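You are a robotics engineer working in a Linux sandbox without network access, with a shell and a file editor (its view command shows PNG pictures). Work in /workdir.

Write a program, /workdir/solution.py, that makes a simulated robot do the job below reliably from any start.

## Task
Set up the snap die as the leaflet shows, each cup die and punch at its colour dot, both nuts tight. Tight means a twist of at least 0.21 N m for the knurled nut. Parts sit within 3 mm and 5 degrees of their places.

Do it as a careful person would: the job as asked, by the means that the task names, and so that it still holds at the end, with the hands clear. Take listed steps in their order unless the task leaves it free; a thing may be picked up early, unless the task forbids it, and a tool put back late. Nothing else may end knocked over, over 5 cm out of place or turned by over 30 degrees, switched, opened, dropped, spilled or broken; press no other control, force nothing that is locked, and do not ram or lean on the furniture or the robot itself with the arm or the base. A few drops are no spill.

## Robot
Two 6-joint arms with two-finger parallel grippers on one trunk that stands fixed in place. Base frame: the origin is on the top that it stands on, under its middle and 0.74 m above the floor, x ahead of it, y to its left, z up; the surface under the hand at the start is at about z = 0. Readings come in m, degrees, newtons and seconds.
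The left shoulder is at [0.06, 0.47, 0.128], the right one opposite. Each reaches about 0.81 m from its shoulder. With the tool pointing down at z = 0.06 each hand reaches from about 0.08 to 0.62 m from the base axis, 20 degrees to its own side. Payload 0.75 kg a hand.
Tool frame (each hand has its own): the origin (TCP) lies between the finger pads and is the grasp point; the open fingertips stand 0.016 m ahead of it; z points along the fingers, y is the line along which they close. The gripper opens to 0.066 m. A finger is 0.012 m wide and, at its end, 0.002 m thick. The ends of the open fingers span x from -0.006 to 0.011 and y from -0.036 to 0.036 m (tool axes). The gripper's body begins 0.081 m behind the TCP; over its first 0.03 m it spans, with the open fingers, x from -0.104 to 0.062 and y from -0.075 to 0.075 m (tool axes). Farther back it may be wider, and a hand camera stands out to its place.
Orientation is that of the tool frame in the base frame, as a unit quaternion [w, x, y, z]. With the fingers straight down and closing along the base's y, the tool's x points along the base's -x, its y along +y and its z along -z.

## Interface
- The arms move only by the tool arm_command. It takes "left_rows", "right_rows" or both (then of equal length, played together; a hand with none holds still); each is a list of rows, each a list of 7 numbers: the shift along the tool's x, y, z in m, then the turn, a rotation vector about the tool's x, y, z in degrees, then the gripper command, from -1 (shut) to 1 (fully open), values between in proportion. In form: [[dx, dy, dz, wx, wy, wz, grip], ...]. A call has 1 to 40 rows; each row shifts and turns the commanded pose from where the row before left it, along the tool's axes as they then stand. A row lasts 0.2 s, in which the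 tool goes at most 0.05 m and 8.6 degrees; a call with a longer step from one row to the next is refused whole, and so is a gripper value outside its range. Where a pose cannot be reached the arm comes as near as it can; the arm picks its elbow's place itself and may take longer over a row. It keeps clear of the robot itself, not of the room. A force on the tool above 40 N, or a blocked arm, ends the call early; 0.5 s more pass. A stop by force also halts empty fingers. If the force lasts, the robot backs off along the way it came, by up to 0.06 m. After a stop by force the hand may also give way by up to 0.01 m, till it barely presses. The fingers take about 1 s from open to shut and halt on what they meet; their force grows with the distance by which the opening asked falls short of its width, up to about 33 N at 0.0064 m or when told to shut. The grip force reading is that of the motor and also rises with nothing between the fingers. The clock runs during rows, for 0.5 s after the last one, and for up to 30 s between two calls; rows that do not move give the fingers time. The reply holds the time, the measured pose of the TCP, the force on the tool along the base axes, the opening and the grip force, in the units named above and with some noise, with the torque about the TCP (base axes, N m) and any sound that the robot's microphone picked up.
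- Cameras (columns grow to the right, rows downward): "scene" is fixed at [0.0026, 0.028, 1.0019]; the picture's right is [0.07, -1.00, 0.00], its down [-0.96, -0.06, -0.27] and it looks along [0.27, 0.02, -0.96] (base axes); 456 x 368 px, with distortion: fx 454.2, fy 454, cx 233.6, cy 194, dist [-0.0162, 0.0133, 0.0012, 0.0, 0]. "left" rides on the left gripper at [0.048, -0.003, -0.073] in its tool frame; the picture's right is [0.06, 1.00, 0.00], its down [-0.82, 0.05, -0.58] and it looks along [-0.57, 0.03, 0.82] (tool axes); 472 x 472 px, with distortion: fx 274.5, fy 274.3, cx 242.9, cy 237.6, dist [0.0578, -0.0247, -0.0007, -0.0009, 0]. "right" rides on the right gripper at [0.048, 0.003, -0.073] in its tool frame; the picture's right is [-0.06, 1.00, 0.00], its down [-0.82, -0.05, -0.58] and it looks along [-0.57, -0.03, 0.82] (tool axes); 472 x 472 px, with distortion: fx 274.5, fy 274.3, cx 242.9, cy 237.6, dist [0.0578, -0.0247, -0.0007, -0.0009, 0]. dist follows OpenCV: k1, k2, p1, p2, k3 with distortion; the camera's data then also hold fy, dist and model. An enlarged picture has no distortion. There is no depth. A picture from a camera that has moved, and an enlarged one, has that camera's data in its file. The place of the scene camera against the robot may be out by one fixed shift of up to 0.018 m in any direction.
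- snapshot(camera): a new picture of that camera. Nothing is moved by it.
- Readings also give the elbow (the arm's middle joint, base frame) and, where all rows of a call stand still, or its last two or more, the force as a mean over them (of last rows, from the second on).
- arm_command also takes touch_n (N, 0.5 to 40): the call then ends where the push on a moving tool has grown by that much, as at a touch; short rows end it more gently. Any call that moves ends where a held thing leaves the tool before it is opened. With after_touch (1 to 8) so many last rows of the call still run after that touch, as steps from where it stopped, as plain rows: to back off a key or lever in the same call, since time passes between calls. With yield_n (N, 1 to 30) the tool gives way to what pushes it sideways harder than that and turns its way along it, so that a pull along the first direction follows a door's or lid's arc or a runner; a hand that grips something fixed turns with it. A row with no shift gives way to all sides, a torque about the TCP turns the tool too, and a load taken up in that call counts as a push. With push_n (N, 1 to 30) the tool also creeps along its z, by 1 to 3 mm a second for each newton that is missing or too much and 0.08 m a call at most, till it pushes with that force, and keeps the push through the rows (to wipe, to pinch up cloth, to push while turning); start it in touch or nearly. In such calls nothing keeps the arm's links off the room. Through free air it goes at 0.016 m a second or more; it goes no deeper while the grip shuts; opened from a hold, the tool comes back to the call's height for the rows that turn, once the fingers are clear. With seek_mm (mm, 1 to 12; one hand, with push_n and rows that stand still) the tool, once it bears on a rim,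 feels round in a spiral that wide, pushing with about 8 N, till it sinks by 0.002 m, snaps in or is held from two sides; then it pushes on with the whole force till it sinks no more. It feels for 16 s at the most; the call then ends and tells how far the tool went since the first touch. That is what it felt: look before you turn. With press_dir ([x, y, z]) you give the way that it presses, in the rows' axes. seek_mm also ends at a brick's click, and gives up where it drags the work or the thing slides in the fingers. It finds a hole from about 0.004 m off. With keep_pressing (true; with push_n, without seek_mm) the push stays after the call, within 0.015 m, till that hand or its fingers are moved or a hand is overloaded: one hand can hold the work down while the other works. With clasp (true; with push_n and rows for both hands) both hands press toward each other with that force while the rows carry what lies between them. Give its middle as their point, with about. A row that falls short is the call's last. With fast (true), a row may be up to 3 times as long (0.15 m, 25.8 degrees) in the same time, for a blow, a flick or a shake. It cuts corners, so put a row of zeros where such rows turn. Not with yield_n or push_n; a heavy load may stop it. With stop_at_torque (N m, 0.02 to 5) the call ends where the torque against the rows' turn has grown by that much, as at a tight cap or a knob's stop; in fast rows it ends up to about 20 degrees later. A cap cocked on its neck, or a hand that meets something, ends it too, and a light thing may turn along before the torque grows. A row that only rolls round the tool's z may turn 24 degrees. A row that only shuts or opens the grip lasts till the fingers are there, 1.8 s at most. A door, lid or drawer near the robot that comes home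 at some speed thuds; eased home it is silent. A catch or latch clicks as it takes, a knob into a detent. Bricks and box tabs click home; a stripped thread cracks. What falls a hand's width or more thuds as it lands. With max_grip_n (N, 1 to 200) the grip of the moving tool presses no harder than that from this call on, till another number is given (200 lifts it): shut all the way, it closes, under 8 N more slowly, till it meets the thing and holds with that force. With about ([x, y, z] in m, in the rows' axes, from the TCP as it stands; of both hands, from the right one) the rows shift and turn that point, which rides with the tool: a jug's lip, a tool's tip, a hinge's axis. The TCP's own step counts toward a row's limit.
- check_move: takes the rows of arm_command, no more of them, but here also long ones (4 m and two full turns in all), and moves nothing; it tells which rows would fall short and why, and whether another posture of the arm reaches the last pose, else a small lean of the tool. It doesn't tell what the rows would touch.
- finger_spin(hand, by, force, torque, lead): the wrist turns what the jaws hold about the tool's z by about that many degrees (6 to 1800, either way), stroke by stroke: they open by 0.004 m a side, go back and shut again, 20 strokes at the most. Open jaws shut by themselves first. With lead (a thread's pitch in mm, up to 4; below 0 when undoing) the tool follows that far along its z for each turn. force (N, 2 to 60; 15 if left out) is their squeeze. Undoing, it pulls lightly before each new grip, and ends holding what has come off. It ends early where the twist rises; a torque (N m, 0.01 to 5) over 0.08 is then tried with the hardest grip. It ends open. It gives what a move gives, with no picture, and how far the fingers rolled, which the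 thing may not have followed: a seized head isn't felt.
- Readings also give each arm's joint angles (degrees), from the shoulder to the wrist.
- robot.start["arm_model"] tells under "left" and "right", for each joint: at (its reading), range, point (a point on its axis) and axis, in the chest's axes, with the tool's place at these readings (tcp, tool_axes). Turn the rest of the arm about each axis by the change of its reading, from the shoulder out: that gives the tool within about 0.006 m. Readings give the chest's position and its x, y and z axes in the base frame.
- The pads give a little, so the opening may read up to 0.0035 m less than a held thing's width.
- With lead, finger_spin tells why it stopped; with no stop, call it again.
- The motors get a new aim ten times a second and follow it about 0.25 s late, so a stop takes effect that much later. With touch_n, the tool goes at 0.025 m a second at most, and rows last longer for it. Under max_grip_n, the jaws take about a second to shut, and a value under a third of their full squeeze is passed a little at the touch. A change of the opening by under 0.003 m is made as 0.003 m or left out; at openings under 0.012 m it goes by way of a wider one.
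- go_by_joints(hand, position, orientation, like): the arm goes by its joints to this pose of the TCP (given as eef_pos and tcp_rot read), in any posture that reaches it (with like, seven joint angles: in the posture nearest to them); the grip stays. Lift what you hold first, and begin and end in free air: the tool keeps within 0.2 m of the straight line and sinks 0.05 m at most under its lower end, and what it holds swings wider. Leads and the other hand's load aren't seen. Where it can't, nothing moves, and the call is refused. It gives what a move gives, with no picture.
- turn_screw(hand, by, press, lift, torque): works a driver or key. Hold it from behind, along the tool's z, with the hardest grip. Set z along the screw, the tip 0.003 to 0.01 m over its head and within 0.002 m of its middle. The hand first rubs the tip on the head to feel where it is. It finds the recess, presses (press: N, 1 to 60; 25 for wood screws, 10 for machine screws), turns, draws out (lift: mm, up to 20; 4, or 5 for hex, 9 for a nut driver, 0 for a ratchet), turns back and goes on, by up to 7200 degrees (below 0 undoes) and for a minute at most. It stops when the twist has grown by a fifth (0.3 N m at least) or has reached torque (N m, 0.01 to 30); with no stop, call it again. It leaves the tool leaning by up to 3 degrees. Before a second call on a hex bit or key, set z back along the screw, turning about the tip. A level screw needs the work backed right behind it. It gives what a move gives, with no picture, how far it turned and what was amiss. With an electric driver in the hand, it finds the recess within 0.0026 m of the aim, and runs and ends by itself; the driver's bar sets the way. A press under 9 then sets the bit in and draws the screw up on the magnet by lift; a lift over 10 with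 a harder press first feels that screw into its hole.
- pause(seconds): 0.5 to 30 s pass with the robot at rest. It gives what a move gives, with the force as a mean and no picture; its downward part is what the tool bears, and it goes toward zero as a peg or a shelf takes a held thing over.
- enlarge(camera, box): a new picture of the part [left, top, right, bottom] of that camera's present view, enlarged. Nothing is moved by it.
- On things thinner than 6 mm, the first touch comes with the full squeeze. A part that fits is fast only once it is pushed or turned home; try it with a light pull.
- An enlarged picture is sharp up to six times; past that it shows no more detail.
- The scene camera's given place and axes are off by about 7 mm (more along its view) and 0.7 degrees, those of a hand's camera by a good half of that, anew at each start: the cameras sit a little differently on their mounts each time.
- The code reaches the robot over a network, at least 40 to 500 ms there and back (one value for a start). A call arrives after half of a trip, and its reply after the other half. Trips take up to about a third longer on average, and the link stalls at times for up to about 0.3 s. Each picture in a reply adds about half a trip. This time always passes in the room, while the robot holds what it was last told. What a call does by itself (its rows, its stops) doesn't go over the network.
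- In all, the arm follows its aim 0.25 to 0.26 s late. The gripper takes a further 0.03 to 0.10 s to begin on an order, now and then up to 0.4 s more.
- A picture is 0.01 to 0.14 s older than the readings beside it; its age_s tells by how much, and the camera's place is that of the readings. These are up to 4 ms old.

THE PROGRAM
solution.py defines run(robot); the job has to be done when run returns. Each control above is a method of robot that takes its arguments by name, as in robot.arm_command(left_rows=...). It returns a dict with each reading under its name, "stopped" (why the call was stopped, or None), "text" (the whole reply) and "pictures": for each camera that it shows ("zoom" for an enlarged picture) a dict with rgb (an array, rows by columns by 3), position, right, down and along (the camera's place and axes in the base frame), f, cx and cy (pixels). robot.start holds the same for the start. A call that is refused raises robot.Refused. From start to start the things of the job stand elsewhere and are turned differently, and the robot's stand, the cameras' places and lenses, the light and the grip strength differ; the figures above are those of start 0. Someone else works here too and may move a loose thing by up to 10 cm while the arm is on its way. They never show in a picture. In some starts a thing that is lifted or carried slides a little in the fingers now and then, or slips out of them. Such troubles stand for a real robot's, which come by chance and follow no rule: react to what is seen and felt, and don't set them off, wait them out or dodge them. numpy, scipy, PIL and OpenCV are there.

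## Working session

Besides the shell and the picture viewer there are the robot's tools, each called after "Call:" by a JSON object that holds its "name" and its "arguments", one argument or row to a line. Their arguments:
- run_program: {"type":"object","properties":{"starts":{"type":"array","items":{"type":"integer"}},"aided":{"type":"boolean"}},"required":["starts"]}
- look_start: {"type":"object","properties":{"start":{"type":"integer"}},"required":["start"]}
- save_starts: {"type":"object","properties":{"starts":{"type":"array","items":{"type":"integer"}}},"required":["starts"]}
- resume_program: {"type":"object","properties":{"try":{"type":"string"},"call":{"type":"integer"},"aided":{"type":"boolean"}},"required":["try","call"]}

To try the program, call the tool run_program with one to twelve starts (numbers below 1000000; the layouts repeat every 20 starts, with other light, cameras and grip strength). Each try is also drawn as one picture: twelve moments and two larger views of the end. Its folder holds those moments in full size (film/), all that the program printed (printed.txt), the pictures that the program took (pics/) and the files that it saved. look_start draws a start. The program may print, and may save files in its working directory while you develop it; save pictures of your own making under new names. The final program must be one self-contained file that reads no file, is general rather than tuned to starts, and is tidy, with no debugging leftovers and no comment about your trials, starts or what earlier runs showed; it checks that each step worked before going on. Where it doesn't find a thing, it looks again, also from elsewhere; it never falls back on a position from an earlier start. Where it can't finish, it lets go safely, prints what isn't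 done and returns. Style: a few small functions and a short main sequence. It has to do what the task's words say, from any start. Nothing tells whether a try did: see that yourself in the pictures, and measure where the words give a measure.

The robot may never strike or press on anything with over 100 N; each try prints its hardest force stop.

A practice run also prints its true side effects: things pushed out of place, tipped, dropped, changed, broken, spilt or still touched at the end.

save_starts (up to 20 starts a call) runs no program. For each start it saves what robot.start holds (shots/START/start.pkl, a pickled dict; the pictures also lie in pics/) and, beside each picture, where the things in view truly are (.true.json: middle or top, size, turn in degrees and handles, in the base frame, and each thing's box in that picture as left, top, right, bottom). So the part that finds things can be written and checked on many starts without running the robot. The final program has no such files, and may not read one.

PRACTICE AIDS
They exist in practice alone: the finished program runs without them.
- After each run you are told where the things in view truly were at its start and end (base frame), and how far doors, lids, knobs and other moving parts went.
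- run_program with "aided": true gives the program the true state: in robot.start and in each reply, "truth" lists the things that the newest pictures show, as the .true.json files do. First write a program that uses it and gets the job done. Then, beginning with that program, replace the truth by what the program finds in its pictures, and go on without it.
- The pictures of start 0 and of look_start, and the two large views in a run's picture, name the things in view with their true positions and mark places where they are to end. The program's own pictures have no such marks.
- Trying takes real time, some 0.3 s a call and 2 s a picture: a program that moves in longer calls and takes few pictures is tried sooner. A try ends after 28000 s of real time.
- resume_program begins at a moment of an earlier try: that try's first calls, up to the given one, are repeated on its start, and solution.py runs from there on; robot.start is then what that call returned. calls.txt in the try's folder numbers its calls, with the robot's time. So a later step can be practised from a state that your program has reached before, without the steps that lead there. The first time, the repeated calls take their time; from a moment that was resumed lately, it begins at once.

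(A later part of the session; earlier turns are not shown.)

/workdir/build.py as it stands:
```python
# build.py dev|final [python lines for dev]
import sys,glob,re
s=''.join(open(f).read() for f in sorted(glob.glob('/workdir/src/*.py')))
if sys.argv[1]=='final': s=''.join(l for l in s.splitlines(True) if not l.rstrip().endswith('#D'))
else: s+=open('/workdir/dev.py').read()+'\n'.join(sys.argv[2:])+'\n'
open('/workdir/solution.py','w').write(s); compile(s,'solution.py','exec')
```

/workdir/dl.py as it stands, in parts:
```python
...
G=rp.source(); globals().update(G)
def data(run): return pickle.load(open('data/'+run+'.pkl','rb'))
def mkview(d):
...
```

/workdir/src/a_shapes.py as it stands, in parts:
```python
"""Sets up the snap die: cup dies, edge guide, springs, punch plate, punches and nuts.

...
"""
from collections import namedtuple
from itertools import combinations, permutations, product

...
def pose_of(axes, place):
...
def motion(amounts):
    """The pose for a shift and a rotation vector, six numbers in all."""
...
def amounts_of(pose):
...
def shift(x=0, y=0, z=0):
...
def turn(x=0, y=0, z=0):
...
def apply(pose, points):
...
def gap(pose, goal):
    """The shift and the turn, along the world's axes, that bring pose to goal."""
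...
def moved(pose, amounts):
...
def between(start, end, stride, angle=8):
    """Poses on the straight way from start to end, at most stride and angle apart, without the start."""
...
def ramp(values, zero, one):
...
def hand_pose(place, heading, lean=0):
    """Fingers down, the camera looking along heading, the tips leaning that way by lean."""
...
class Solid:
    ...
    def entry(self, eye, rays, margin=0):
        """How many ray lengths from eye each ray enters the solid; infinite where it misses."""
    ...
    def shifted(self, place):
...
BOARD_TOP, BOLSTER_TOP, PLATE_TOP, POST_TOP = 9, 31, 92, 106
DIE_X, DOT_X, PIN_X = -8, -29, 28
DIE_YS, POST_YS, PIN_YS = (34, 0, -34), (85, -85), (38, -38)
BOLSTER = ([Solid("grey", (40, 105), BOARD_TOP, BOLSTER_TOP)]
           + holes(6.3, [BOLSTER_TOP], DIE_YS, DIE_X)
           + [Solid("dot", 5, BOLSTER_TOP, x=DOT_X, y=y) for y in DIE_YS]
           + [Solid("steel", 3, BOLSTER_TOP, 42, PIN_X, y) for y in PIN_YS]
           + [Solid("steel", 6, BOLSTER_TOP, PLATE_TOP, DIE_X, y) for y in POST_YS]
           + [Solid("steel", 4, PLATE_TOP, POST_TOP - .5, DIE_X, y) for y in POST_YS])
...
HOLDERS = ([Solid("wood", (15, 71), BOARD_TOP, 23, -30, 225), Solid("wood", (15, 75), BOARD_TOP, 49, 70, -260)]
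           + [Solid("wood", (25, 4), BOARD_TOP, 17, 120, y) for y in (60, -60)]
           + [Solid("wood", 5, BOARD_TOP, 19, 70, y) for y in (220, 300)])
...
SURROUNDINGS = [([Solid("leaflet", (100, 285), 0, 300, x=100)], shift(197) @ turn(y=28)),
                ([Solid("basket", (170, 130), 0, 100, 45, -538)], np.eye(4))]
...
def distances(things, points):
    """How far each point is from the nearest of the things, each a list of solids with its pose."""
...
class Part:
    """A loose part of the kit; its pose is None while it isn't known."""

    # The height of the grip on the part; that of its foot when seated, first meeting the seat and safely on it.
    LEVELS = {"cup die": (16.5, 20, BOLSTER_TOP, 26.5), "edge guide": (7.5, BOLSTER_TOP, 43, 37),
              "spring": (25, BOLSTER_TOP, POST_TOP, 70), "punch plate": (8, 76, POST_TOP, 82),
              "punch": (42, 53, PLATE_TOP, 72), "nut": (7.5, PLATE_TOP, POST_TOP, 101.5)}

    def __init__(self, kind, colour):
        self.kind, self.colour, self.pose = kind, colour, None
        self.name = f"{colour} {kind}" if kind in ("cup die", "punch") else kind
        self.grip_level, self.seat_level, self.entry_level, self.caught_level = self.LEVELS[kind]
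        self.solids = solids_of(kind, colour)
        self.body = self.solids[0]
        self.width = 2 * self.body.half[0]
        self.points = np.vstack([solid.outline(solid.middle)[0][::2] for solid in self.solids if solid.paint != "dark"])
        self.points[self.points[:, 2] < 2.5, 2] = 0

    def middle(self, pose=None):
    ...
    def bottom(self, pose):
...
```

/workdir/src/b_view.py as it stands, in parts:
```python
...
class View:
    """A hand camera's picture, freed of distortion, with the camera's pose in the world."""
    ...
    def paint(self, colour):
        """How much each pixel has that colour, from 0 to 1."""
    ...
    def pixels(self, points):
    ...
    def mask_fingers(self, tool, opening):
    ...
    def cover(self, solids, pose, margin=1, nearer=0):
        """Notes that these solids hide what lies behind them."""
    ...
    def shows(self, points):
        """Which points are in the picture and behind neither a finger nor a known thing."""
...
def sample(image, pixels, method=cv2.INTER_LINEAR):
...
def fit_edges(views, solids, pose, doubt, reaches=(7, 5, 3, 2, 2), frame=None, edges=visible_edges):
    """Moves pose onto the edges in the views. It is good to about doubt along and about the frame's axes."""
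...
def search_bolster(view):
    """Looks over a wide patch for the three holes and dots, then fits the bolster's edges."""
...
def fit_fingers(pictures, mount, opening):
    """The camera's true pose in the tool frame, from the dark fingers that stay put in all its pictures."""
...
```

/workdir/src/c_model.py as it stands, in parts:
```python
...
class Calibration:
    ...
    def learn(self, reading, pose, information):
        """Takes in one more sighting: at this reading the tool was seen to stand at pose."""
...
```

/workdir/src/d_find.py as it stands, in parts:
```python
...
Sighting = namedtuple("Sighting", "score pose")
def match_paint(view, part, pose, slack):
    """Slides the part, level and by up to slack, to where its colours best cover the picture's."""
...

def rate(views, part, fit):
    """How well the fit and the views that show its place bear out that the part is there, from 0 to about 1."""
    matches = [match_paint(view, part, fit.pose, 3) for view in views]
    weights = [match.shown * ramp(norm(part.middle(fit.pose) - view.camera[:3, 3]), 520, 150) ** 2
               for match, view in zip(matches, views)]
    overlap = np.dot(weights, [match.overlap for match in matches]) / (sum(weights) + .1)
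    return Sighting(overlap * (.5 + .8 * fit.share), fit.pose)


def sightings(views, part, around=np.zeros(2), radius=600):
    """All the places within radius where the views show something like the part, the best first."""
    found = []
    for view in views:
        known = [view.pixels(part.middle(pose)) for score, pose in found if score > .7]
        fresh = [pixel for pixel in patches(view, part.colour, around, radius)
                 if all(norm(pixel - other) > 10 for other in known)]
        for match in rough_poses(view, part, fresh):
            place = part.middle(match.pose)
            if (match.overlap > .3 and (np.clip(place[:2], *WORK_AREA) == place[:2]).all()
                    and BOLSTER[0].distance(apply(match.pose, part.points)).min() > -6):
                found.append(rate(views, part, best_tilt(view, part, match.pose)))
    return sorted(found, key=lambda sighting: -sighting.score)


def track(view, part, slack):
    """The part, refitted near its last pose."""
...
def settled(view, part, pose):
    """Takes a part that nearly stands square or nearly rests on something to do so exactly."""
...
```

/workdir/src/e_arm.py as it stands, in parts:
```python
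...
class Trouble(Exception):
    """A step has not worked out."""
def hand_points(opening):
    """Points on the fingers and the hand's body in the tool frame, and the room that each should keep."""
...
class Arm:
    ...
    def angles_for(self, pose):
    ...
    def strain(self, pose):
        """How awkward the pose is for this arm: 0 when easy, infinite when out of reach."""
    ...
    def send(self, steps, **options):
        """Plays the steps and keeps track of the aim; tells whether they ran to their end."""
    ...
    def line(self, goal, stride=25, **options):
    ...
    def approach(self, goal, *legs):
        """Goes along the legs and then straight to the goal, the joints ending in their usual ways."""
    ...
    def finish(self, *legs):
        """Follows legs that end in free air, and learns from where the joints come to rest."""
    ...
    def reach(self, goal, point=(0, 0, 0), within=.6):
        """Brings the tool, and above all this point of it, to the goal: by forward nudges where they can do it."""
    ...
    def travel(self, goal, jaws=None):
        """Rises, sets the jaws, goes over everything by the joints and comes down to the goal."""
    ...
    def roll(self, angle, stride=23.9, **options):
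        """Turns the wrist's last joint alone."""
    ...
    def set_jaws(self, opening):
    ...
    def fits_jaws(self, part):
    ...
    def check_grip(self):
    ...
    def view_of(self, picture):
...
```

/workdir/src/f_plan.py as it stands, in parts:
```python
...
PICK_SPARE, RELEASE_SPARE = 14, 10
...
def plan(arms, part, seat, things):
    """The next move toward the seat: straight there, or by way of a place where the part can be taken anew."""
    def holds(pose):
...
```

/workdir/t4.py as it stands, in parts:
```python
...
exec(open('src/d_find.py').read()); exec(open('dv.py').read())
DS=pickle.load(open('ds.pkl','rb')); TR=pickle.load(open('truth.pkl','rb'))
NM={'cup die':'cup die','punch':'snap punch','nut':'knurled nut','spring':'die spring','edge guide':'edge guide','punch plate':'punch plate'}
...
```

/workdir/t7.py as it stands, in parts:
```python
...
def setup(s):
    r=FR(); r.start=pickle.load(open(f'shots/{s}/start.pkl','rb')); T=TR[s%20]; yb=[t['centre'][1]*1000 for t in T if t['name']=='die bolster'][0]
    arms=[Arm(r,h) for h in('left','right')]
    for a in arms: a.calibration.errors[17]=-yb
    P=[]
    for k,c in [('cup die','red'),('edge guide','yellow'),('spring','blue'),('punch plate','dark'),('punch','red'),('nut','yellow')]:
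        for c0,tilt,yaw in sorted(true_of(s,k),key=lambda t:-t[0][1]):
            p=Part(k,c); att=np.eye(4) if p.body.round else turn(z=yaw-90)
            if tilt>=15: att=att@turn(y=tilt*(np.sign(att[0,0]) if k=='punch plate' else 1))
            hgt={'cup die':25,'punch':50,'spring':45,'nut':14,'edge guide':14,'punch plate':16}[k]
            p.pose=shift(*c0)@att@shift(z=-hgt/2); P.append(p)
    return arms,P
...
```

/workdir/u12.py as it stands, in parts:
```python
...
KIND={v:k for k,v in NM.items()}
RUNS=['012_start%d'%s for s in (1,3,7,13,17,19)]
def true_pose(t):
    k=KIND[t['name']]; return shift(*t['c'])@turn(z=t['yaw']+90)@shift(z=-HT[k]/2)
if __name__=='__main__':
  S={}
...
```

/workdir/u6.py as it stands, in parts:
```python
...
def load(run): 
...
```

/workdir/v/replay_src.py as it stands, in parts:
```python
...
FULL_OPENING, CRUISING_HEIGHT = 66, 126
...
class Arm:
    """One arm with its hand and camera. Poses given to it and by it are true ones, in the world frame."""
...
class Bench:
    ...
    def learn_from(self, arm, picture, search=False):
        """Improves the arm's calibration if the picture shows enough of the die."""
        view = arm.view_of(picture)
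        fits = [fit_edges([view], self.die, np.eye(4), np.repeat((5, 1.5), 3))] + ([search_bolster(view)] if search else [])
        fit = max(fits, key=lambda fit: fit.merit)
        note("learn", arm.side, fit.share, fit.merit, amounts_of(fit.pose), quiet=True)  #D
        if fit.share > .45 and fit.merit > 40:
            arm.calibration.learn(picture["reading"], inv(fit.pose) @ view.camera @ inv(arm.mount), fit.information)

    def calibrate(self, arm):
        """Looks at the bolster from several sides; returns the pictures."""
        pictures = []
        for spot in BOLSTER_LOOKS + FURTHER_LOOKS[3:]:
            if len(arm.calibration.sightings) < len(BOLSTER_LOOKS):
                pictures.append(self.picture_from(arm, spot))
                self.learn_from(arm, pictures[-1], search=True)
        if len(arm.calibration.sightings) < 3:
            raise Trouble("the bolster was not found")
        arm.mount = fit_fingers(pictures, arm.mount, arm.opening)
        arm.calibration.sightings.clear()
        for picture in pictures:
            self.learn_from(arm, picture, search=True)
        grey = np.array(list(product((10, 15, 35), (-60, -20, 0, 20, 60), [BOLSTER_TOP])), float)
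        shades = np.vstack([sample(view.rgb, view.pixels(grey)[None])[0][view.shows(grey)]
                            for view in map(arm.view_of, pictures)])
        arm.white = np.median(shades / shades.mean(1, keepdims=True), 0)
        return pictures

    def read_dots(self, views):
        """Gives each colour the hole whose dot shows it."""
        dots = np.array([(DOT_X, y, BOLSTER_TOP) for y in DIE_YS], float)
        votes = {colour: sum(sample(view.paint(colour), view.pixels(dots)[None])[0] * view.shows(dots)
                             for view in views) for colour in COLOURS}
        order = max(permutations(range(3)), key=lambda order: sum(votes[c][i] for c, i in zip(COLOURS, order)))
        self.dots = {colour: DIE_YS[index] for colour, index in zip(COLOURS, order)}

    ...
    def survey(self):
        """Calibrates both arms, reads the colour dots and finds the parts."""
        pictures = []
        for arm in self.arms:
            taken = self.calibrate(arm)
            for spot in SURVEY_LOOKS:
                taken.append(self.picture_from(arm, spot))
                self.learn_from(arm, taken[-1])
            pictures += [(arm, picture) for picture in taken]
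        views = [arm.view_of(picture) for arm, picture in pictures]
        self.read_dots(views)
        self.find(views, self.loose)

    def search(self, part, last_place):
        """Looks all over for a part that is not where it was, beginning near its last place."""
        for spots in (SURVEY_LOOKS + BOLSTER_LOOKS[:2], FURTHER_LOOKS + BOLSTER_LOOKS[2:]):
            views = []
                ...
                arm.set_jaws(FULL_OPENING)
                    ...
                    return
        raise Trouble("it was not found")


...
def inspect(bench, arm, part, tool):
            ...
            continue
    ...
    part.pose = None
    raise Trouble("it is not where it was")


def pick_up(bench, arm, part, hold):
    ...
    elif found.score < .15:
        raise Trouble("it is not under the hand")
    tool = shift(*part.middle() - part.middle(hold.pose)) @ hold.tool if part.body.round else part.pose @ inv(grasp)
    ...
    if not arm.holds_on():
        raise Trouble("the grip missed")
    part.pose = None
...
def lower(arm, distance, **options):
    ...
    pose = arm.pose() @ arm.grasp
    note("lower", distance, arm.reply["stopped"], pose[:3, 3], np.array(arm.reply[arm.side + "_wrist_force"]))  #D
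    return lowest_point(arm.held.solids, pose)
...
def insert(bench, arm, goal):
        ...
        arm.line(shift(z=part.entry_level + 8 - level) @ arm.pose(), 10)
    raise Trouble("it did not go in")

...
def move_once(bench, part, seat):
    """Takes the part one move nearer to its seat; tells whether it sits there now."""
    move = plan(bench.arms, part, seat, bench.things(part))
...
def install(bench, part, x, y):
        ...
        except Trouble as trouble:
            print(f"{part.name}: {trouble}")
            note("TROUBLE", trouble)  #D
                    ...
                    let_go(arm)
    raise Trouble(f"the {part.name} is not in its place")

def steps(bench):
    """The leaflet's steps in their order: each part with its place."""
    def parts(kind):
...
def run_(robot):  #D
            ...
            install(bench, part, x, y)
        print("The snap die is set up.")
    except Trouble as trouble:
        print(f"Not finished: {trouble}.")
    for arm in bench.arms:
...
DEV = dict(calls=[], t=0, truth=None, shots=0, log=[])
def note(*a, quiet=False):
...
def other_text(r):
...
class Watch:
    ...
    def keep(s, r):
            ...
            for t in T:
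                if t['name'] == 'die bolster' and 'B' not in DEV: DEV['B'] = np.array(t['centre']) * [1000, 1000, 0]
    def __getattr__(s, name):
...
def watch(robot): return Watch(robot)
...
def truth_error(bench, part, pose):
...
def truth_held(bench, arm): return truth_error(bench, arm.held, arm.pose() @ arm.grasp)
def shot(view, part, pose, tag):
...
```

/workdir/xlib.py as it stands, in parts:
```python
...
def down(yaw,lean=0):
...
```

```bash
cd /workdir && python - <<'E'
def sub(f,a,b):
    s=open(f).read(); assert s.count(a)==1,(f,a); open(f,'w').write(s.replace(a,b))
f='src/a_shapes.py'
s=open(f).read(); a=s.index("    # The height of the grip"); b=s.index("    def __init__(self, kind, colour)")
open(f,'w').write(s[:a]+'''    # The height of the grip on it; that of its foot as it meets the seat, is safely on it, is let go and sits.
    LEVELS = {"cup die": (16.5, BOLSTER_TOP, 26.5, 22, 20), "edge guide": (7.5, 43, 37, 32, BOLSTER_TOP),
              "spring": (25, POST_TOP, 70, 33, BOLSTER_TOP), "punch plate": (8, POST_TOP, 82, 76, 76),
              "punch": (42, PLATE_TOP, 72, 58, 53), "nut": (7.5, POST_TOP, 101.5, 96, PLATE_TOP)}

'''+s[b:])
sub(f,"self.grip_level, self.seat_level, self.entry_level, self.caught_level = self.LEVELS[kind]","self.grip_level, self.entry_level, self.caught_level, self.release_level, self.seat_level = self.LEVELS[kind]")
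E
cat > src/g_bench.py <<'E'
# ---------------------------------------------------------------- looking at the bench

# Places (x, y, z, heading, lean) of the left hand; the right hand takes their mirror images.
PARKING = (-90, 370, 200, -30, 0)
BOLSTER_LOOKS = [(-45, 130, 200, -55, 0), (50, 90, 160, -130, 0), (-10, 70, 150, -80, 10), (10, 70, 150, -10, -10)]
SURVEY_LOOKS = [(-140, 100, 210, 0, -15), (-140, 220, 170, -100, -15), (60, 300, 170, -60, -15),
                (-40, 260, 170, 0, -10), (-100, 300, 170, 20, -15), (-40, 320, 170, -130, 0)]
FURTHER_LOOKS = [(-150, 300, 190, 0, 0), (-170, 330, 170, -100, 0), (80, 220, 170, -150, 0), (60, 140, 170, -20, 0),
                 (-120, 120, 170, -140, 0), (-190, 200, 190, -40, 0)]
COLOURS = ("red", "yellow", "green")


class Bench:
    """What is known of the scene: the die as far as it is built, its pose, the loose parts and the arms."""

    def __init__(self, robot):
        self.arms = [Arm(robot, side) for side in ("left", "right")]
        self.die, self.base, self.parked, self.dots = list(BOLSTER), np.eye(4), set(), {}
        self.loose = ([Part("punch plate", "dark"), Part("edge guide", "yellow")]
                      + [Part("spring", "blue") for _ in POST_YS] + [Part("punch", colour) for colour in COLOURS]
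                      + [Part("nut", "yellow") for _ in POST_YS] + [Part("cup die", colour) for colour in COLOURS])

    def loose_things(self, but=None):
        return [(part.solids, part.pose) for part in self.loose if part is not but and part.pose is not None]

    def things(self, but=None):
        return SURROUNDINGS + [(HOLDERS, np.eye(4)), (self.die, self.base)] + self.loose_things(but)

    def covered(self, view, but=None):
        for solids, pose in self.things(but):
            view.cover(solids, pose)
        return view

    def clearance(self, poses, jaws):
        points, room = hand_points(jaws)
        return (distances(self.things(), np.array([apply(pose, points) for pose in poses])) - room).min()

    def go(self, arm, goal, jaws):
        """Moves the empty hand: straight if that is short and clear, else over everything."""
        self.make_way_for(arm)
        path = between(arm.pose(), goal, 10, 5)
        if len(path) < 12 and self.clearance(path, max(jaws, arm.jaws)) > 2 and max(map(arm.strain, path)) < np.inf:
            arm.jaws = jaws
            arm.approach(goal)
        else:
            arm.travel(goal, jaws)

    def visit(self, arm, goal):
        """Goes to a pose high above everything; tells whether the hand got there."""
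        for _ in range(2):
            try:
                arm.travel(goal, FULL_OPENING)
                return True
            except Trouble as trouble:
                print(f"{arm.side} arm: {trouble}")
        return False

    def park(self, arm):
        if arm not in self.parked and self.visit(arm, mirrored(arm, PARKING)):
            self.parked.add(arm)

    def make_way_for(self, arm):
        self.park(self.arms[arm.side == "left"])
        self.parked.discard(arm)

    def picture_from(self, arm, goal):
        self.make_way_for(arm)
        self.visit(arm, goal)
        return arm.picture()

    def learn_from(self, arm, picture, search=False):
        """Improves the arm's calibration if the picture shows enough of the die."""
        view = arm.view_of(picture)
        fits = [fit_edges([view], self.die, np.eye(4), np.repeat((5, 1.5), 3))] + ([search_bolster(view)] if search else [])
        fit = max(fits, key=lambda fit: fit.merit)
        note("learn", arm.side, fit.share, fit.merit, amounts_of(fit.pose), quiet=True)  #D
        if fit.share > .45 and fit.merit > 40:
            arm.calibration.learn(picture["reading"], inv(fit.pose) @ view.camera @ inv(arm.mount), fit.information)

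    def calibrate(self, arm):
        """Looks at the bolster from several sides; returns the pictures."""
        pictures = []
        for spot in BOLSTER_LOOKS + FURTHER_LOOKS[3:]:
            if len(arm.calibration.sightings) < len(BOLSTER_LOOKS):
                pictures.append(self.picture_from(arm, mirrored(arm, spot)))
                self.learn_from(arm, pictures[-1], search=True)
        if len(arm.calibration.sightings) < 3:
            raise Trouble("the bolster was not found")
        arm.mount = fit_fingers(pictures, arm.mount, arm.opening)
        arm.calibration.sightings.clear()
        for picture in pictures:
            self.learn_from(arm, picture, search=True)
        grey = np.array(list(product((10, 15, 35), (-60, -20, 0, 20, 60), [BOLSTER_TOP])), float)
        shades = np.vstack([sample(view.rgb, view.pixels(grey)[None])[0][view.shows(grey)]
                            for view in map(arm.view_of, pictures)])
        arm.white = np.median(shades / shades.mean(1, keepdims=True), 0)
        return pictures

    def take_bearings(self, arm, view):
        """Refits the die's pose, for it is loose and may creep; tells whether the view shows enough of it."""
        for solids, pose in self.loose_things() + ([(arm.held.solids, arm.pose() @ arm.grasp)] if arm.held else []):
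            view.cover(solids, pose)
        starts = [np.eye(4), shift(x=3), shift(x=-3), shift(y=3), shift(y=-3), turn(z=3), turn(z=-3)]
        fit = max((fit_edges([view], self.die, self.base @ start, (2, 2, 1, .05, .05, 1)) for start in starts),
                  key=lambda fit: fit.merit - 2 * norm(amounts_of(inv(self.base) @ fit.pose)))
        note("die", fit.share, fit.merit, amounts_of(fit.pose)); shot(view, self.die, fit.pose, "die")  #D
        if fit.share > .4 and fit.merit > 15:
            self.base = shift(*fit.pose[:3, 3]) @ turn(z=amounts_of(fit.pose)[5])
        return fit.share > .4 and fit.merit > 15

    def read_dots(self, views):
        """Gives each colour the hole whose dot shows it."""
        dots = np.array([(DOT_X, y, BOLSTER_TOP) for y in DIE_YS], float)
        votes = {colour: sum(sample(view.paint(colour), view.pixels(dots)[None])[0] * view.shows(dots)
                             for view in views) for colour in COLOURS}
        order = max(permutations(range(3)), key=lambda order: sum(votes[c][i] for c, i in zip(COLOURS, order)))
        self.dots = {colour: DIE_YS[index] for colour, index in zip(COLOURS, order)}

    def find(self, views):
        """Gives poses to the missing parts that the views show, the surest first."""
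        missing = [part for part in self.loose if part.pose is None]
        views = [self.covered(view) for view in views]
        kinds = {part.name: part for part in missing}
        found = [(sighting, name) for name, part in kinds.items() for sighting in sightings(views, part)]
        for (score, pose), name in sorted(found, key=lambda entry: -entry[0].score):
            part = next((part for part in missing if part.name == name and part.pose is None), None)
            if part and score > .33 and distances(self.loose_things(), part.middle(pose)[None])[0] > 4:
                part.pose = pose
                note("find", name, score, truth_error(self, part, pose), quiet=True)  #D

    def survey(self):
        """Calibrates both arms, reads the colour dots and finds the parts."""
        pictures = []
        for arm in self.arms:
            taken = self.calibrate(arm)
            for spot in SURVEY_LOOKS:
                taken.append(self.picture_from(arm, mirrored(arm, spot)))
                self.learn_from(arm, taken[-1])
            pictures += [(arm, picture) for picture in taken]
        views = [arm.view_of(picture) for arm, picture in pictures]
        self.read_dots(views)
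        self.find(views)

    def search(self, part):
        """Looks for a part that is not where it was: around its last place, then all over."""
        arms = sorted(self.arms, key=lambda arm: -arm.sign * part.last_place[1])
        near = [shift(*part.last_place[:2], 170) @ turn(z=heading) @ shift(x=-back) @ hand_pose((0, 0, 0), 0, -10)
                for heading, back in product((0, -70, 70, 140, -140), (50, 100))]
        rounds = [(arm, sorted((pose for pose in near if arm.strain(pose) < 1.5 and self.clearance([pose], FULL_OPENING) > 8),
                               key=arm.strain)[:6:2]) for arm in arms]
        rounds += [(arm, [mirrored(arm, spot) for spot in spots]) for arm, spots in
                   product(arms, (SURVEY_LOOKS + BOLSTER_LOOKS[:2], FURTHER_LOOKS + BOLSTER_LOOKS[2:]))]
        for arm, poses in rounds:
            if part.pose is None:
                self.find([arm.view_of(self.picture_from(arm, pose)) for pose in poses])
        if part.pose is None:
            raise Trouble("it was not found")


def mirrored(arm, spot):
    x, y, z, heading, lean = spot
    return hand_pose((x, y * arm.sign, z), heading * arm.sign, lean)


E
cat > src/h_job.py <<'E'
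# ---------------------------------------------------------------- handling a part

NUT_GRIP_HEIGHT = 20.5


def close_views(bench, arm, part, tool, jaws):
    """Views of the part from behind and above the hold at tool, one after the other."""
    for back, up, swing in ((35, 45, 0), (35, 55, 50), (35, 55, -50), (35, 90, 0), (0, 45, 0), (0, 90, 40)):
        pose = moved(tool, np.r_[back * tool[:2, 0], up, 0, 0, 0])
        pose = shift(*tool[:3, 3]) @ turn(z=swing) @ shift(*-tool[:3, 3]) @ pose
        if arm.strain(pose) < np.inf and bench.clearance([shift(z=z) @ pose for z in (0, 25, 50)], jaws) > 6:
            bench.go(arm, pose, jaws)
            yield arm.view_of(arm.picture())


def inspect(bench, arm, part, tool):
    """Takes a close look at the part; if it isn't there, sees whether it lies nearby."""
    views = []
    for view in close_views(bench, arm, part, tool, FULL_OPENING):
        views.append(bench.covered(view, part))
        kept = track(view, part, 10)
        found = max([kept._replace(score=kept.score + .06)] + sightings([view], part, part.middle(), 45),
                    key=lambda sighting: sighting.score)
        note("inspect", found.score, kept.score, truth_error(bench, part, settled(view, part, found.pose))); shot(view, part, found.pose, "inspect")  #D
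        if found.score > .55:
            part.pose = settled(view, part, found.pose)
            return
        if len(views) == 3 or len(views) == 2 and found.score < .25:
            break
    part.pose = None
    bench.find(views)
    raise Trouble("it is not where it was")


def pick_up(bench, arm, part, hold):
    bench.go(arm, shift(z=24) @ hold.tool, part.width + PICK_SPARE)
    view = bench.covered(arm.view_of(arm.picture()), part)
    found = track(view, part, 6)
    note("track", found.score, truth_error(bench, part, settled(view, part, found.pose))); shot(view, part, found.pose, "track")  #D
    if found.score > .45:
        part.pose = settled(view, part, found.pose)
    elif found.score < .2:
        raise Trouble("it is not under the hand")
    change = shift(*part.middle() - part.middle(hold.pose)) if part.body.round else part.pose @ inv(hold.pose)
    tool, pose = change @ hold.tool, change @ hold.pose
    arm.reach(shift(z=14) @ tool, (3, 0, 12), .9)
    if not arm.line(shift(z=1) @ tool, 6, touch_n=12):
        raise Trouble("the fingers met something")
    note("grasp", gap(arm.pose(), tool))  #D
    if gap(arm.pose(), tool)[2] < -2:
        arm.line(tool)
    grasp = inv(arm.pose()) @ pose
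    centred = (inv(tool) @ pose @ shift(z=part.grip_level))[:3, :3], apply(grasp, (0, 0, part.grip_level)) * (1, 0, 1)
    arm.set_jaws(0)
    if not arm.fits_jaws(part):
        arm.set_jaws(part.width + PICK_SPARE)
        raise Trouble("the grip missed")
    arm.held, part.pose = part, None
    arm.grasp = arm.first_grasp = pose_of(*centred) @ shift(z=-part.grip_level)
    arm.line(shift(z=30) @ arm.pose(), 10)
    note("lifted", arm.opening, amounts_of(arm.grasp)[:3])  #D
    arm.check_grip()


def measure_grasp(arm, view):
    """Sees how the held part sits between the fingers: as it was taken, slid down, or swung."""
    part, tool = arm.held, arm.pose()
    taken = tool @ arm.first_grasp
    pinch = pose_of(hand_pose((0, 0, 0), np.degrees(np.arctan2(-tool[0, 1], tool[1, 1])))[:3, :3],
                    apply(taken, (0, 0, part.grip_level)))
    fits = []
    for swing, slide in [(0, slide) for slide in range(-4, 17, 4)] + list(product((-24, -16, -8, 8, 16, 24), (-5, 0, 5))):
        if part.body.round or abs(swing) < 10:
            start = pinch @ motion((0, 0, slide, 0, swing, 0)) @ inv(pinch) @ taken
            doubt = np.array((1, .3, 2, .5, 1.2, .5) if part.body.round else (1.5, .3, 2, 3, 3, .7))
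            fit = fit_edges([view], part.solids, start, doubt * np.where(swing, (2, 1, 1, 1, 3, 1), 1), (5, 3, 2, 2), pinch)
            fits.append(fit._replace(merit=fit.merit * (.8 if swing else .92 if slide else 1)))
    fit = max(fits, key=lambda fit: fit.merit)
    note("inhand", fit.share, fit.merit, amounts_of(inv(pinch) @ fit.pose @ inv(taken) @ pinch)); shot(view, part, fit.pose, "inhand")  #D
    if fit.share > .3:
        arm.grasp = inv(tool) @ fit.pose


def held_at(arm, attitude, place):
    """The tool's pose that has the held part at this place, in this attitude."""
    return pose_of(attitude[:3, :3], place) @ inv(arm.grasp)


def foot_level(arm):
    return arm.held.bottom(arm.pose() @ arm.grasp)


def line_up(bench, arm, attitude, place):
    """Brings the held part over a place on the die, by sight."""
    def goal(up=0, back=0):
        return bench.base @ held_at(arm, attitude, place + (-back, 0, up))

    if arm.held.kind == "punch plate":
        arm.travel(goal(20, 55))
        bench.take_bearings(arm, arm.view_of(arm.picture()))
    arm.travel(goal(12))
    for _ in range(4):
        view = arm.view_of(arm.picture())
        measure_grasp(arm, view)
        bench.take_bearings(arm, view)
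        error = gap(arm.pose() @ arm.grasp, goal() @ arm.grasp)
        note("lineup", error, truth_held(bench, arm))  #D
        if norm(error * (1, 1, .3, .5, .5, .8)) < 1:
            break
        if error[2] > 4 or norm(error[3:]) > 4:
            arm.approach(goal(10))
        arm.reach(goal(), arm.grasp[:3, 3])
        arm.check_grip()


def lower(arm, level, force):
    """Moves straight down till the held part's foot is at the level or touches something."""
    arm.line(shift(z=level - foot_level(arm)) @ arm.pose(), 5, touch_n=force)
    note("lower", arm.reply["stopped"] is not None, (arm.pose() @ arm.grasp)[:3, 3], np.array(arm.reply[arm.side + "_wrist_force"]))  #D
    arm.check_grip()


def feel_in(arm):
    arm.send([np.zeros(6)] * 2, push_n=10, seek_mm=4, press_dir=list(map(float, -arm.pose()[2, :3])))
    note("seek", (arm.pose() @ arm.grasp)[:3, 3], other_text(arm.reply)[:150])  #D
    arm.check_grip()


def let_go(arm):
    part = arm.held
    part.pose, arm.held = arm.pose() @ arm.grasp, None
    arm.set_jaws(part.width + RELEASE_SPARE)
    arm.line(shift(z=30) @ arm.pose(), 15)


def insert(bench, arm, attitude, seat):
    """Lowers the held part onto its seat; tells whether it went on. Where it meets a rim it feels its way in,
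    or, being long enough to swing in the fingers, tries again a little to one side."""
    part = arm.held
    for x, y in ((0, 0), (0, 0), (1.3, 0), (-1.3, 0), (0, 1.3), (0, -1.3)):
        line_up(bench, arm, attitude, np.array([seat[0] + x, seat[1] + y, part.entry_level + 5]))
        lower(arm, bench.base[2, 3] + part.release_level, 8)
        for _ in range(2):
            if foot_level(arm) > part.caught_level and part.kind != "punch":
                feel_in(arm)
        if foot_level(arm) <= part.caught_level:
            return True
    return False


def set_down(arm, goal):
    arm.travel(shift(z=25) @ goal @ inv(arm.grasp))
    measure_grasp(arm, arm.view_of(arm.picture()))
    arm.reach(shift(z=7) @ goal @ inv(arm.grasp), within=1)
    lower(arm, arm.held.bottom(goal) - 2, 6)
    let_go(arm)


def is_seated(bench, arm, part, seat):
    """Looks whether the part sits at its seat, all the way down. If not, its pose is what was seen of it."""
    found = Sighting(0, None)
    for view, _ in zip(close_views(bench, arm, part, shift(z=-30) @ arm.pose(), arm.jaws), range(3)):
        bench.take_bearings(arm, copy.deepcopy(view))
        bench.covered(view, part)
        place = bench.base @ shift(*seat)
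        fit = max((fit_edges([view], part.solids, shift(z=up) @ place, (.4, .4, 3, .7, .7, .7)) for up in (0, 4, 8, 14)),
                  key=lambda fit: fit.merit - .2 * norm(fit.pose[:3, 3] - place[:3, 3]))
        found, error = rate([view], part, fit), gap(place, fit.pose)
        note("seated", fit.share, found.score, error, truth_error(bench, part, place)); shot(view, part, fit.pose, "seated")  #D
        if found.score + fit.share > .8 and norm(error[:2]) < 2.5 and error[2] < 2.5:
            return True
    part.pose = found.pose if found.score > .4 else None
    return False


def stroke(arm, nut, over, angle, squeeze, **options):
    """Takes a fresh grip on the nut and turns it; tells whether the twist rose and ended the stroke."""
    arm.set_jaws(nut.width + PICK_SPARE)
    arm.roll(-angle / 2 - arm.angles[5])
    arm.reach(over @ turn(z=arm.angles[5] - arm.angles_for(over)[5]), within=1.1)
    arm.set_jaws(nut.width - squeeze)
    if not arm.fits_jaws(nut) or arm.opening < nut.width - 2.5 + .4 * min(0, 3 - squeeze):
        raise Trouble("the grip missed it on its post")
    note("  grip", gap(arm.pose(), over)[:3], arm.opening, arm.reply[arm.side + "_gripper_force"], np.array(arm.reply[arm.side + "_ft_torque"]) * 100)  #D
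    done = arm.roll(angle, **options)
    note("stroke", arm.angles[5] + angle / 2, arm.reply["stopped"], gap(arm.pose(), over)[:3], arm.opening, np.array(arm.reply[arm.side + "_ft_torque"]) * 100, np.array(arm.reply[arm.side + "_wrist_force"]))  #D
    return not done


def tighten(bench, nut, seat):
    """Runs the nut down with a light grip and twists it tight with a hard one; returns the arm that did it."""
    def over(arm):
        pose = bench.base @ hand_pose(np.add(seat, (0, 0, NUT_GRIP_HEIGHT)), 0)
        return pose @ turn(z=-arm.angles_for(pose)[5])

    arm = min(bench.arms, key=lambda arm: arm.strain(over(arm)))
    bench.go(arm, shift(z=25) @ over(arm), nut.width + PICK_SPARE)
    bench.take_bearings(arm, arm.view_of(arm.picture()))
    arm.reach(over(arm), within=1.1)
    try:
        for strokes in (8, 2, 2, 2, 2):
            any(stroke(arm, nut, over(arm), 300, 4, stop_at_torque=.1) for _ in range(strokes))
            if all(stroke(arm, nut, over(arm), 100, nut.width, stride=3, stop_at_torque=.3) for _ in range(2)):
                return arm
        raise Trouble("it did not get tight")
    finally:
        arm.set_jaws(nut.width + RELEASE_SPARE)
        arm.line(shift(z=30) @ arm.pose(), 15)


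def move_once(bench, part, seat):
    """Takes the part one move nearer to its seat; tells whether it sits there now."""
    move = plan(bench.arms, part, bench.base @ shift(*seat), bench.things(part))
    if move.arm:
        inspect(bench, move.arm, part, move.pick.tool)
    else:
        place = part.middle()
        arm = bench.arms[int(place[1] < 0)]
        inspect(bench, arm, part, hand_pose(place + (0, 0, 20), -60 * arm.sign))
    move = plan(bench.arms, part, bench.base @ shift(*seat), bench.things(part))
    if not move.arm:
        raise Trouble("there is no way to take it and bring it to its place")
    arm = move.arm
    note("move", arm.side, move.to_seat, move.cost, move.pick.tool[:3, 3], move.pick.tool[2, :3], move.place.tool[:3, 3])  #D
    goal = pose_of((move.place.tool @ inv(move.pick.tool) @ move.pick.pose)[:3, :3], move.place.pose[:3, 3])
    pick_up(bench, arm, part, move.pick)
    if not move.to_seat:
        set_down(arm, goal)
        return False
    if not insert(bench, arm, inv(bench.base) @ goal, seat):
        set_down(arm, move.pick.pose)
        raise Trouble("it did not go in")
    let_go(arm)
    if part.kind == "nut":
        arm = tighten(bench, part, seat)
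    if not is_seated(bench, arm, part, seat):
        raise Trouble("it does not sit right")
    return True


def free_hands(bench):
    """After a trouble: notes where a part was lost, and puts down what a hand still holds."""
    for arm in bench.arms:
        if arm.held and arm.fits_jaws(arm.held):
            arm.line(shift(z=-foot_level(arm)) @ arm.pose(), 5, touch_n=6)
            let_go(arm)
        elif arm.held:
            arm.held.last_place, arm.held = arm.pose()[:3, 3], None


def install(bench, part, x, y):
    seat = np.array([x, y, part.seat_level], float)
    for _ in range(9):
        try:
            if part.pose is None:
                bench.search(part)
            part.last_place = part.middle()
            note("==", part.name, part.last_place)  #D
            if move_once(bench, part, seat):
                bench.loose.remove(part)
                bench.die += [solid.shifted(seat) for solid in part.solids]
                return
        except Trouble as trouble:
            print(f"{part.name}: {trouble}")
            note("TROUBLE", trouble)  #D
            free_hands(bench)
    raise Trouble(f"the {part.name} is not in its place")


def steps(bench):
    """The leaflet's steps in their order: each part with its place."""
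    def parts(kind):
        return sorted((part for part in bench.loose if part.kind == kind),
                      key=lambda part: 0 if part.pose is None else -part.pose[1, 3])

    return ([(part, DIE_X, bench.dots[part.colour]) for part in parts("cup die")]
            + [(parts("edge guide")[0], PIN_X, 0)]
            + [(part, DIE_X, y) for part, y in zip(parts("spring"), POST_YS)]
            + [(parts("punch plate")[0], DIE_X, 0)]
            + [(part, DIE_X, bench.dots[part.colour]) for part in parts("punch")]
            + [(part, DIE_X, y) for part, y in zip(parts("nut"), POST_YS)])


def run(robot):
    try: return run_(watch(robot))  #D
    except Exception: note("CRASH", traceback.format_exc()); print("CRASH", traceback.format_exc()[-300:]); return  #D
    finally: finish()  #D
def run_(robot):  #D
    bench = Bench(robot)
    DEV["bench"] = bench  #D
    try:
        bench.survey()
        for part, x, y in steps(bench):
            if part.kind == DEV.get("stop"): break  #D
            if part.kind not in DEV.get("only", part.kind): continue  #D
            install(bench, part, x, y)
        print("The snap die is set up.")
    except Trouble as trouble:
        print(f"Not finished: {trouble}.")
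    for arm in bench.arms:
        bench.park(arm)
E
sed -i 's/^from collections import namedtuple/import copy\nfrom collections import namedtuple/' src/a_shapes.py
python - <<'E'
def sub(f,a,b):
    s=open(f).read(); assert s.count(a)==1,(f,a); open(f,'w').write(s.replace(a,b))
sub('/workdir/src/a_shapes.py',"self.kind, self.colour, self.pose = kind, colour, None","self.kind, self.colour, self.pose, self.last_place = kind, colour, None, np.zeros(3)")
E
python build.py dev
```

```text
(no output)
```

```bash
cd /workdir && cat > ed.py <<'E'
def sub(f,a,b):
    f='/workdir/src/'+[x for x in __import__('os').listdir('/workdir/src') if x.startswith(f)][0]
    s=open(f).read(); assert s.count(a)==1,(f,s.count(a),a); open(f,'w').write(s.replace(a,b))
def cut(f,a,b,new):
    f='/workdir/src/'+[x for x in __import__('os').listdir('/workdir/src') if x.startswith(f)][0]
    s=open(f).read(); assert s.count(a)==1,(f,a); i=s.index(a); j=s.index(b,i+1) if b else len(s); open(f,'w').write(s[:i]+new+s[j:])
E
python - <<'E'
from ed import *
cut('d','def rate(views','def sightings','''def overlap_in(views, part, pose):
    """How well the views that show this place bear out that the part is there, from 0 to 1."""
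    matches = [match_paint(view, part, pose, 3) for view in views]
    weights = [match.shown * ramp(norm(part.middle(pose) - view.camera[:3, 3]), 520, 150) ** 2
               for match, view in zip(matches, views)]
    return np.dot(weights, [match.overlap for match in matches]) / (sum(weights) + .1)


def rate(views, part, fit):
    return Sighting(overlap_in(views, part, fit.pose) * (.5 + .8 * fit.share), fit.pose)


''')
sub('g','''            if part and score > .33 and distances(self.loose_things(), part.middle(pose)[None])[0] > 4:
                part.pose = pose
''','''            if part and score > .33 and overlap_in(views, part, pose) > .33:
                part.pose = pose
                for view in views:
                    view.cover(part.solids, pose, 2, 30)
''')
sub('g','(50, 100))]','(10, 60))]')
sub('g','''        fit = max((fit_edges([view], self.die, self.base @ start, (2, 2, 1, .05, .05, 1)) for start in starts),
''','''        level = shift(z=-self.base[2, 3]) @ self.base
        fit = max((fit_edges([view], self.die, level @ start, (2, 2, 1, .05, .05, 1)) for start in starts),
''')
sub('h','''    if not arm.fits_jaws(nut) or arm.opening < nut.width - 2.5 + .4 * min(0, 3 - squeeze):''','''    if abs(arm.opening - nut.width) > 3:''')
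sub('h','for view, _ in zip(close_views(bench, arm, part, shift(z=-30) @ arm.pose(), arm.jaws), range(3)):','for view in islice(close_views(bench, arm, part, shift(z=-30) @ arm.pose(), arm.jaws), 3):')
sub('a','combinations, permutations','combinations, islice, permutations')
sub('h','''            if foot_level(arm) > part.caught_level and part.kind != "punch":
                feel_in(arm)
''','''            if foot_level(arm) > part.caught_level and part.kind != "punch":
                feel_in(arm)
            elif part.caught_level < foot_level(arm) < part.entry_level - 4:
                lower(arm, bench.base[2, 3] + part.release_level, 12)
''')
E
cat > t9.py <<'E'
# survey detection offline
from u12 import *
DS=pickle.load(open('ds.pkl','rb')); TR=pickle.load(open('truth.pkl','rb'))
def dsview(d):
    tool=(inv(d['fix']) if d['share']>.45 else np.eye(4))@d['tool']; v=View(d['pic'],tool@d['mount']); v.mask_fingers(tool,66); return v
def views_of(s):
    if s not in DS: return [mkview(d) for d in data('012_start%d'%s)[:18]]
    V=[dsview(d) for d in DS[s]]
    for W in(V[:8],V[8:]):
        P=np.array([[x,y,31] for x in(10,15,35) for y in(-60,-20,0,20,60)],float)
        g=np.array([np.median(sample(v.rgb,v.pixels(P)[None])[0][v.shows(P)],0) for v in W[:4]]); g=np.median(g/g.mean(1,keepdims=True),0)
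        for v in W: v.white=np.float32(g)
    return V
class FR: pass
def bench_of(s):
    r=FR(); r.start=pickle.load(open(f'shots/{s}/start.pkl','rb')); b=Bench(r); DEV['truth']=TR[s%20]; DEV['replay']='v/r/'
    DEV['B']=[np.array(t['centre'])*[1000,1000,0] for t in TR[s%20] if t['name']=='die bolster'][0]
    for a in b.arms: a.calibration.errors[17]=-DEV['B'][1]
    return b
if __name__=='__main__':
  import re
  for s in map(int,sys.argv[1:]):
    b=bench_of(s); V=views_of(s); t0=time.time(); L=[]
    def nt(*a,**k):
        e=[float(x) for x in re.findall(r'-?[\d.]+',a[3])]; bad=norm(e[:2])>3 or abs(e[2])>4 or abs(e[3]-e[4])>7
        L.append('%s %d%s'%(a[1][-3:],a[2]*100,' '+a[3] if bad else ''))
    G['note']=nt; b.find(V); print(s,*L,'MISSING',[p.name for p in b.loose if p.pose is None],'%.0fs'%(time.time()-t0),sep='|',flush=True)
E
(python t9.py 0 2 3 4 6 8 9 11 14 > o1 2>&1 &) ; python t9.py 15 18 21 1 7 13 17 19 > o2 2>&1; sleep 45; cat o1 o2
```

```text
Still running in the background as job /tmp/bash_jobs.1000/910b91b08b9f (pid 4068).
```

```bash
cd /workdir; cat /tmp/bash_jobs.1000/910b91b08b9f/rc 2>/dev/null; cat o1 o2 | cut -c1-260; wc -l src/*.py; ps aux | grep t9 | head
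```

```text
0|nut 87|ide 82|ate 76|ing 76|ing 75|nch 75|nch 73|nut 73|die 67|die 64|die 64|nch 59|MISSING|[]|108s
2|ide 87 E(-3.1 -1.1 -0.5) t2:0|nch 86|ing 85|die 81|nch 76 E(-2.3 2.2 1.0) t3:5|nch 74|ing 72|ate 70|nut 69|die 68|die 63|nut 33 E(193.3 -110.0 7.6) t91:0|MISSING|[]|115s
3|nut 87|ide 83 E(7.4 -1.9 -5.2) t1:0|die 74|nch 74|ing 74|die 71|ate 66|die 59 E(2.1 3.8 -0.1) t6:0|ing 54 E(2.6 2.7 -0.2) t1:0|MISSING|['red punch', 'green punch', 'nut']|89s
4|ide 88|nch 83|nut 81|die 79 E(1.2 3.9 -0.2) t4:0|ate 79|nch 75|die 74|ing 71|nut 70 E(-0.1 4.1 1.2) t1:0|ing 68|die 64|MISSING|['green punch']|93s
6|ide 91|nch 84 E(2.0 -3.7 1.4) t2:0|ing 83|nut 83|nch 83|ate 77|ing 77|die 74|die 72 E(-0.4 3.6 -1.6) t3:0|die 71|nut 69|nch 52|MISSING|[]|98s
8|ide 102|nch 81 E(2.4 -2.1 -0.1) t1:0|nch 80|nch 79|die 77|ing 74|nut 74 E(-0.2 4.1 1.1) t2:0|ing 72|ate 67|die 58|nut 54|die 40|MISSING|[]|115s
15|ide 85|nch 77|nut 72|die 71|die 71|ing 70 E(0.6 1.4 -1.5) t9:0|ate 68|ing 64|nut 58|nch 56|die 49 E(11.2 15.6 -7.7) t5:0|MISSING|['green punch']|132s
18|nut 91|ide 89|nch 85|ate 82|nch 79|nch 76|die 74|ing 62|ing 62|die 40 E(88.9 -122.5 21.1) t17:0|die 40 E(89.5 -187.2 21.3) t17:0|nut 36 E(139.9 -59.0 4.5) t50:0|MISSING|[]|92s
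21|nut 90|nch 83|ing 81|ate 80|ing 77 E(0.9 3.1 0.3) t5:0|die 77|nut 77|ide 75|die 73 E(3.4 5.0 -0.3) t5:0|die 73|nch 72|MISSING|['green punch']|106s
1|nut 98|nut 94|nch 84|ide 80 E(-2.1 4.1 -5.9) t2:0|nch 80|ate 79|ing 77|ing 76|die 72 E(-0.4 1.9 -0.2) t8:0|nch 67|die 53|die 44|MISSING|[]|112s
7|ate 85|ide 84 E(0.3 -3.2 -6.4) t2:0|nch 84|nch 79|ing 76|nut 74|die 71|ing 70|nch 69|nut 57|die 43|die 39 E(80.3 -190.7 21.0) t19:0|MISSING|[]|116s
13|ing 81|ing 80|ate 79|nch 78|nch 75|die 75|nch 74|ide 74 E(-4.8 -4.6 -7.7) t3:0|nut 73 E(1.3 2.8 0.5) t1:0|nut 70 E(2.2 -1.3 -2.6) t9:0|die 50|die 42 E(-1.1 -0.5 -0.4) t10:0|MISSING|[]|122s
  233 src/a_shapes.py
  211 src/b_view.py
   79 src/c_model.py
  137 src/d_find.py
  204 src/e_arm.py
  101 src/f_plan.py
  167 src/g_bench.py
  303 src/h_job.py
 1435 total
agent     4105  0.0  0.0   4320  2668 ?        S    13:15   0:00 grep t9
```

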